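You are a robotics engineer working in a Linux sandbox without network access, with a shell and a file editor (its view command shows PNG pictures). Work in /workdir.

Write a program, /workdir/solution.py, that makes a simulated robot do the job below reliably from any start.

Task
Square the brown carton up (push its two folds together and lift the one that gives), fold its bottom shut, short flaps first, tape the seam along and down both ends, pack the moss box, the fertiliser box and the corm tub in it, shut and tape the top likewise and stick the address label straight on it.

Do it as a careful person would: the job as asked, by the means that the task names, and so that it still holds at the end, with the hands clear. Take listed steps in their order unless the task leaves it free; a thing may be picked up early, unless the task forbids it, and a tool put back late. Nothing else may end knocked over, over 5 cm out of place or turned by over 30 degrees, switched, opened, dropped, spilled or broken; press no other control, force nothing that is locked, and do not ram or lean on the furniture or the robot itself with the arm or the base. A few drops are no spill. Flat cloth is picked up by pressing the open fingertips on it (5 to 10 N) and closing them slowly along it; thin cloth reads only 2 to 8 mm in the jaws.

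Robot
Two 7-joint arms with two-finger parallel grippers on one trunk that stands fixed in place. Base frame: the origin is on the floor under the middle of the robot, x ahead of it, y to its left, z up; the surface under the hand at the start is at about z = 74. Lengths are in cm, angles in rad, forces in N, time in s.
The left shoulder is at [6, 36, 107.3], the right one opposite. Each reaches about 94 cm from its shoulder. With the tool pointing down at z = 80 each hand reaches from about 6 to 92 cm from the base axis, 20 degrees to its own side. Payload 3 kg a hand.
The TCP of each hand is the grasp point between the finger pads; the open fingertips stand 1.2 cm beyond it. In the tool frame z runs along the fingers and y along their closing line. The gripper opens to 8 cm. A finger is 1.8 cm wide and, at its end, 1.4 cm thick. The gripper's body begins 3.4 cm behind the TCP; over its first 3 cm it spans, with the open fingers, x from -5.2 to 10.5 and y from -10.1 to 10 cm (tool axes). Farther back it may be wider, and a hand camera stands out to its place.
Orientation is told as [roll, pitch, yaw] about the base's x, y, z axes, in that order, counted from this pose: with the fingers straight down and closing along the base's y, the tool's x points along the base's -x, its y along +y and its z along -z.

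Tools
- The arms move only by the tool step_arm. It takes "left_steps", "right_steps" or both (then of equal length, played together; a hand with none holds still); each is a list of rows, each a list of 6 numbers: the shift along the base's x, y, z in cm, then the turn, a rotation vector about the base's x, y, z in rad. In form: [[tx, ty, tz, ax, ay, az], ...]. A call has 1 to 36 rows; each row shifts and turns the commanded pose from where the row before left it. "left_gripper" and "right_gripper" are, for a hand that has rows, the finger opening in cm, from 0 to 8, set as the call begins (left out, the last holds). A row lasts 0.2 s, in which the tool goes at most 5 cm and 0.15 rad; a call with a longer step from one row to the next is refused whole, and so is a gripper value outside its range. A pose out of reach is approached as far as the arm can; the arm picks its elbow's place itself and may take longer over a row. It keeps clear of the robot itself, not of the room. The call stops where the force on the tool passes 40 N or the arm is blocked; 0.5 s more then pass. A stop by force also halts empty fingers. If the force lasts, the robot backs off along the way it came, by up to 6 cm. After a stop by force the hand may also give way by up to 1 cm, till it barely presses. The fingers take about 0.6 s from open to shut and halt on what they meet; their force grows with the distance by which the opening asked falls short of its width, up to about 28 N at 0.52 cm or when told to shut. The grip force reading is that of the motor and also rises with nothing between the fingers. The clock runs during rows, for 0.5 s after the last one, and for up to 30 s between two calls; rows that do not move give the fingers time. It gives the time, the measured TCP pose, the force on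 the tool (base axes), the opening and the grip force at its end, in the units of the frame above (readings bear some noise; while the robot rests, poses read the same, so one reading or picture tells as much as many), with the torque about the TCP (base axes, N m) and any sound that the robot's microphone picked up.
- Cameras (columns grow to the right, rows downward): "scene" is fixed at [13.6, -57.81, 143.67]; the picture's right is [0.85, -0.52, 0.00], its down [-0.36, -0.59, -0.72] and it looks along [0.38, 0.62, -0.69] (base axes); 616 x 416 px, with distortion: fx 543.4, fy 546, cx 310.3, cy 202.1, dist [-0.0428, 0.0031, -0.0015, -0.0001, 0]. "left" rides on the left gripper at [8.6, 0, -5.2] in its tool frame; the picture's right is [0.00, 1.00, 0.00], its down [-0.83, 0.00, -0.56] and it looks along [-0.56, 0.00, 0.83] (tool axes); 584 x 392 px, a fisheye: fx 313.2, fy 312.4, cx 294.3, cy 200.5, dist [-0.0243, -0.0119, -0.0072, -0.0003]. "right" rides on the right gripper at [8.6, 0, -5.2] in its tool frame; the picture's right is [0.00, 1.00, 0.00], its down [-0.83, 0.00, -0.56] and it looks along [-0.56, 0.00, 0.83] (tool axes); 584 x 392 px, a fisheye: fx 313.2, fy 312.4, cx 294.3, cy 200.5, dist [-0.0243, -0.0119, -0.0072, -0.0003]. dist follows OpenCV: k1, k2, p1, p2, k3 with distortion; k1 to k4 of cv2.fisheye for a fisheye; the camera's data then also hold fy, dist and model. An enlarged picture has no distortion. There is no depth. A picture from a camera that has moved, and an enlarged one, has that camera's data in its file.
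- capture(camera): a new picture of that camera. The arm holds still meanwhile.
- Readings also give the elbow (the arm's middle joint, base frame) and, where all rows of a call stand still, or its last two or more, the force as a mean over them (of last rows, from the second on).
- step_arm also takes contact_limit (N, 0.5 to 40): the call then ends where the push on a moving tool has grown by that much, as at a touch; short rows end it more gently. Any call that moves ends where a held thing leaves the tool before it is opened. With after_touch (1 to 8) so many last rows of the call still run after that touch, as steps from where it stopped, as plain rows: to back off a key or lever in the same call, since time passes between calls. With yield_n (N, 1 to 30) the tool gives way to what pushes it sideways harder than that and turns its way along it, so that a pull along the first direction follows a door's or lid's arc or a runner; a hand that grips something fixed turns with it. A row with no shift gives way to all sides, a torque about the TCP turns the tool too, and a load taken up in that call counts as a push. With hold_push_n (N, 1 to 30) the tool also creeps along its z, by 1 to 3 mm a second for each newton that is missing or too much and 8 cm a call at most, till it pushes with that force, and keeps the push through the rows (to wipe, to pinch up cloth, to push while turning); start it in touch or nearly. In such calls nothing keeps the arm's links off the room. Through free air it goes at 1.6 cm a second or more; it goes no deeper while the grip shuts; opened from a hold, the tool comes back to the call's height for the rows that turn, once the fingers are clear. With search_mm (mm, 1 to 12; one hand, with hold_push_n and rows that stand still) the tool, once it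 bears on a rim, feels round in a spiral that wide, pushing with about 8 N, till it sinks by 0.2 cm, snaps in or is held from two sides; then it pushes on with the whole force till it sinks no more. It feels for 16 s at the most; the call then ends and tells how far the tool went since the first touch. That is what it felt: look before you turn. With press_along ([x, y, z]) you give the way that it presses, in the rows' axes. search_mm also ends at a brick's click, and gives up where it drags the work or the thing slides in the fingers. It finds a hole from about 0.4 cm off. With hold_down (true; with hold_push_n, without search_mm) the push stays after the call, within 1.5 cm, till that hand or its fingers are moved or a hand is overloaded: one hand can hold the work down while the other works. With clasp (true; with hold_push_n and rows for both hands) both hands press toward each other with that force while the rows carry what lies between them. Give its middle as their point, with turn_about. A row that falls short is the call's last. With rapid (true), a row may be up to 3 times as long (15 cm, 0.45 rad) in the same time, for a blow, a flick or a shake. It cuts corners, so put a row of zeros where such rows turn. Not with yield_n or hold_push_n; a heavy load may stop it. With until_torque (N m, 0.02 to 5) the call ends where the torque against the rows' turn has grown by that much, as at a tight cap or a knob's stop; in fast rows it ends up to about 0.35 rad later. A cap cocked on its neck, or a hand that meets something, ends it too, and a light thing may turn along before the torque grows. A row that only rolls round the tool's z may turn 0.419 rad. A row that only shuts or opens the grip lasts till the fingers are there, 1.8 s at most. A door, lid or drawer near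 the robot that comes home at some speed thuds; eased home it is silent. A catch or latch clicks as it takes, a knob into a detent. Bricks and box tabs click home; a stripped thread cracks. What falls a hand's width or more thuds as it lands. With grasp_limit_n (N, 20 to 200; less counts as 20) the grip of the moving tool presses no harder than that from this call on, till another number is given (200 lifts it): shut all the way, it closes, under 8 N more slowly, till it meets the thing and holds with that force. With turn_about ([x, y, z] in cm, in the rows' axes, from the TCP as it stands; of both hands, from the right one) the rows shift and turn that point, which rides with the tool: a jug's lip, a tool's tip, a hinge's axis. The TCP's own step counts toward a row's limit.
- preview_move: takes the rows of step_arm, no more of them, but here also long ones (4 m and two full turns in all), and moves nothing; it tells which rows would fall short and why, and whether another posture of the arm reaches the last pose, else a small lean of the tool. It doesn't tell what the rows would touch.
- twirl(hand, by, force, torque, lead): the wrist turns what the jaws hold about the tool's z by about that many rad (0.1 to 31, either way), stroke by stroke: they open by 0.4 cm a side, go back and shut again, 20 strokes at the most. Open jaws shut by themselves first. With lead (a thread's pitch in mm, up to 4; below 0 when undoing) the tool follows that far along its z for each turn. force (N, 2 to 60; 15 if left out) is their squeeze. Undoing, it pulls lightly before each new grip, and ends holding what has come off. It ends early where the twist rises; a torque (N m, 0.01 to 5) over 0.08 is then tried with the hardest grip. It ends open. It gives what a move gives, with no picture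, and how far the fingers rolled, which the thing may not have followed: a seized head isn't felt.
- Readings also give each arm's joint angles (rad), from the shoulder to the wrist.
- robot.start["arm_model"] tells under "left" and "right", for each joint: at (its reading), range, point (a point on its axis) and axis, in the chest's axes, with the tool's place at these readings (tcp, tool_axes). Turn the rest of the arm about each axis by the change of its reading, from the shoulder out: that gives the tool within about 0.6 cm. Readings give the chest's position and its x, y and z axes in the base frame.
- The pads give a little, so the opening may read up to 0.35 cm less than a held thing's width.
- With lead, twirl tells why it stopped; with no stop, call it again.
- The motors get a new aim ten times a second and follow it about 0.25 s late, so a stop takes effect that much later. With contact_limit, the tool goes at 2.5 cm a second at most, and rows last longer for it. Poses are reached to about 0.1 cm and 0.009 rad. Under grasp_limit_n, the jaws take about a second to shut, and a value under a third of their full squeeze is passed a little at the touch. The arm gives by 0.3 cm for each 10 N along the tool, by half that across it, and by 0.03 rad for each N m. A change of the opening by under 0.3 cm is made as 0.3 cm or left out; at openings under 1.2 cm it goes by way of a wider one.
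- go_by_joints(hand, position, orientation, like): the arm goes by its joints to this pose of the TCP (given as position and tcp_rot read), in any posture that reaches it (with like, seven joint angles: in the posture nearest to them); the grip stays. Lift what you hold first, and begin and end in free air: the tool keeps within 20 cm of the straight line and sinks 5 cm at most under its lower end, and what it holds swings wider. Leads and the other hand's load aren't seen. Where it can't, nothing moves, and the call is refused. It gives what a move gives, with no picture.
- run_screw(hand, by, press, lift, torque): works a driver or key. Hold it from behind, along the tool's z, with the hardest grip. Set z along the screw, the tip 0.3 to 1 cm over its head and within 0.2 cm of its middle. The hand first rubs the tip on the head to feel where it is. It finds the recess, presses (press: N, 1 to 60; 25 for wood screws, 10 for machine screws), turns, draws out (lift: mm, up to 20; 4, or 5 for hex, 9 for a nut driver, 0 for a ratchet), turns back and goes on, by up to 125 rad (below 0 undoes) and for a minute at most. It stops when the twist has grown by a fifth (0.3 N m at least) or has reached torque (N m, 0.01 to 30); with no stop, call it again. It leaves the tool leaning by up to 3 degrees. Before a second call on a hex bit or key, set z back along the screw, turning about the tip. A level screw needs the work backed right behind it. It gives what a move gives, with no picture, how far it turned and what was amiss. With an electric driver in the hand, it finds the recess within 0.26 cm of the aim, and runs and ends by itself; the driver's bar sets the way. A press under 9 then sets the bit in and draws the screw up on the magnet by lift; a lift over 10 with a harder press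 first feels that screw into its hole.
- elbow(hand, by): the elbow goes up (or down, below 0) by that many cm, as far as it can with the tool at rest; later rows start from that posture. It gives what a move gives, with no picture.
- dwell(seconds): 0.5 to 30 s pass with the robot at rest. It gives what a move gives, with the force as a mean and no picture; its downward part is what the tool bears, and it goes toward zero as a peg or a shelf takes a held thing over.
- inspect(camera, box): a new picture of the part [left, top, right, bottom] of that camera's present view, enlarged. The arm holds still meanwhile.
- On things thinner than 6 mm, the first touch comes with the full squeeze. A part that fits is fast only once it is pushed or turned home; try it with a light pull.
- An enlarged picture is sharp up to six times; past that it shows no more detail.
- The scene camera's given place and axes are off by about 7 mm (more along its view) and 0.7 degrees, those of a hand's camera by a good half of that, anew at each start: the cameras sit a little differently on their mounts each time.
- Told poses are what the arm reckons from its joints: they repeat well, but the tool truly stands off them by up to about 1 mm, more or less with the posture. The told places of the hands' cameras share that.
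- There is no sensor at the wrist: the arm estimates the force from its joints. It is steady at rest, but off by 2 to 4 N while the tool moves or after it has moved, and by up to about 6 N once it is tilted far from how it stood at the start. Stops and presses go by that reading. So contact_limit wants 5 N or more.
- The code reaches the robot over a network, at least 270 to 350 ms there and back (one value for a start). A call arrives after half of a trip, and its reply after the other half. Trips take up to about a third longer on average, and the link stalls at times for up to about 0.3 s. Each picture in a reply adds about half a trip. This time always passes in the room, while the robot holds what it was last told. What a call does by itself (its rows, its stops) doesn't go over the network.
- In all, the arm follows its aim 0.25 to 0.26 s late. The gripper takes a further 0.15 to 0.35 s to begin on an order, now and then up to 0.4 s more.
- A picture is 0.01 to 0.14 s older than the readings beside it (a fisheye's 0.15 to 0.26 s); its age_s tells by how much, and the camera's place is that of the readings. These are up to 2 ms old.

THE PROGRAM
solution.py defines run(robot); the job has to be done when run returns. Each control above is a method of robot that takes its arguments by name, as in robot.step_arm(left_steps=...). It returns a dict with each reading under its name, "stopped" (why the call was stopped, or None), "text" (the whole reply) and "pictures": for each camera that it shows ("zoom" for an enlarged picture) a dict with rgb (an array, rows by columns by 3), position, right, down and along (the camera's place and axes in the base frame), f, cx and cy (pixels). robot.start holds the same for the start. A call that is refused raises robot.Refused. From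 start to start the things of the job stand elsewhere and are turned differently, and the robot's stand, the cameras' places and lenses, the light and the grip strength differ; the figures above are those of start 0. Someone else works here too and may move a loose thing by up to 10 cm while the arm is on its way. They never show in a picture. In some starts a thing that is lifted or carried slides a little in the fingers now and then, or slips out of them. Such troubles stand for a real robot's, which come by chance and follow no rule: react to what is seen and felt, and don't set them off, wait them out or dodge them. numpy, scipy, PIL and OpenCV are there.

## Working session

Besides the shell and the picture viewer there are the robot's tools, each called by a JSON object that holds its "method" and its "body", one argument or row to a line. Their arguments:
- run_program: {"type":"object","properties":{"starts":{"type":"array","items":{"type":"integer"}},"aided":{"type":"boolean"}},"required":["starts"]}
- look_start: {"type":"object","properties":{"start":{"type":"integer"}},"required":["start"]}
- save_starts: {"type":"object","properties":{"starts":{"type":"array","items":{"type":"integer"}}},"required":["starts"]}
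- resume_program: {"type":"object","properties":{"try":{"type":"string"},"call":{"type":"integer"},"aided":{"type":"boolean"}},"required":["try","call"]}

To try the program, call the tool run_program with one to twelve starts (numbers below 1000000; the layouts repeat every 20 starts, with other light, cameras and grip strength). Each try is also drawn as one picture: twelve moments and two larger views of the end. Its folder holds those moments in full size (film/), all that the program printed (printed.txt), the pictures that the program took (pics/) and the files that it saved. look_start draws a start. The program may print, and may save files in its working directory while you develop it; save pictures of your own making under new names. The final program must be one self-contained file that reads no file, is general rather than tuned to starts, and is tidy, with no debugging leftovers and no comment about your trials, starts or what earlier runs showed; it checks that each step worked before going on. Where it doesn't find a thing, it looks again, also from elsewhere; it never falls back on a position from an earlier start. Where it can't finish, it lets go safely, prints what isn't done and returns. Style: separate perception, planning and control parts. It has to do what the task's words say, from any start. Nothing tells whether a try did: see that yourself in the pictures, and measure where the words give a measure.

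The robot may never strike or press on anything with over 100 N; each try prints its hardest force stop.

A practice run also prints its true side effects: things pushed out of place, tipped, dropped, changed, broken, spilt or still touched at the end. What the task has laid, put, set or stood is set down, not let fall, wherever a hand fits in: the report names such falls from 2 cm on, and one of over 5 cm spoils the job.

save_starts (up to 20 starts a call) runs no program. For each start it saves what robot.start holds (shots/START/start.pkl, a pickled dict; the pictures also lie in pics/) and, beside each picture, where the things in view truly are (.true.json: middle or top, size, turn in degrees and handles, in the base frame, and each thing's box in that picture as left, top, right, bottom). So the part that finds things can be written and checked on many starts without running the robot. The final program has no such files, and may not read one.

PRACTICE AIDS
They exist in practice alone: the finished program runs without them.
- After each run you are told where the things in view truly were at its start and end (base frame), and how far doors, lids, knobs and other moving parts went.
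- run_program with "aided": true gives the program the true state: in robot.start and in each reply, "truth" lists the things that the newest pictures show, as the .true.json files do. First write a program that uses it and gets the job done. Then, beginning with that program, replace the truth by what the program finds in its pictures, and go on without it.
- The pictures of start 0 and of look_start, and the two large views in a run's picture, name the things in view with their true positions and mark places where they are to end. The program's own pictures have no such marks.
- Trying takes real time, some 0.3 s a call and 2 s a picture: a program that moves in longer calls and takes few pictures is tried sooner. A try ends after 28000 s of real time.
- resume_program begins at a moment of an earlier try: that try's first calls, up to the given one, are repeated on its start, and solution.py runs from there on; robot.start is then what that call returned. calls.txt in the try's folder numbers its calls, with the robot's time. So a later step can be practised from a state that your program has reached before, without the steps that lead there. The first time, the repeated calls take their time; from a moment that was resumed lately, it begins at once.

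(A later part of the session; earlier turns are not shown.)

View /tmp/a.png

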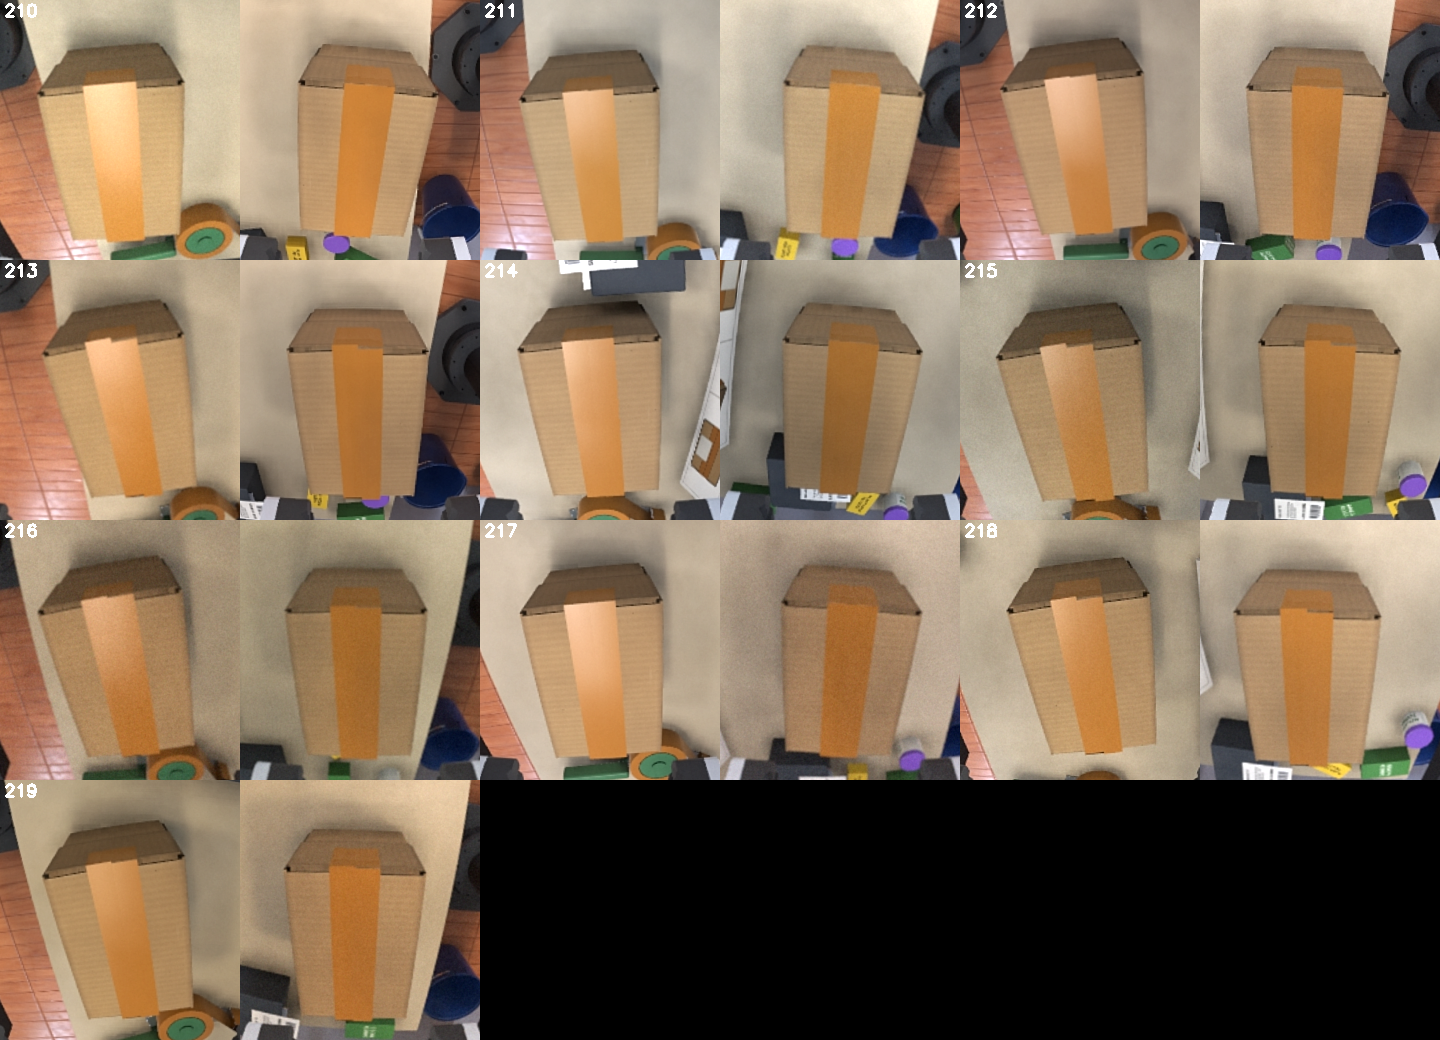

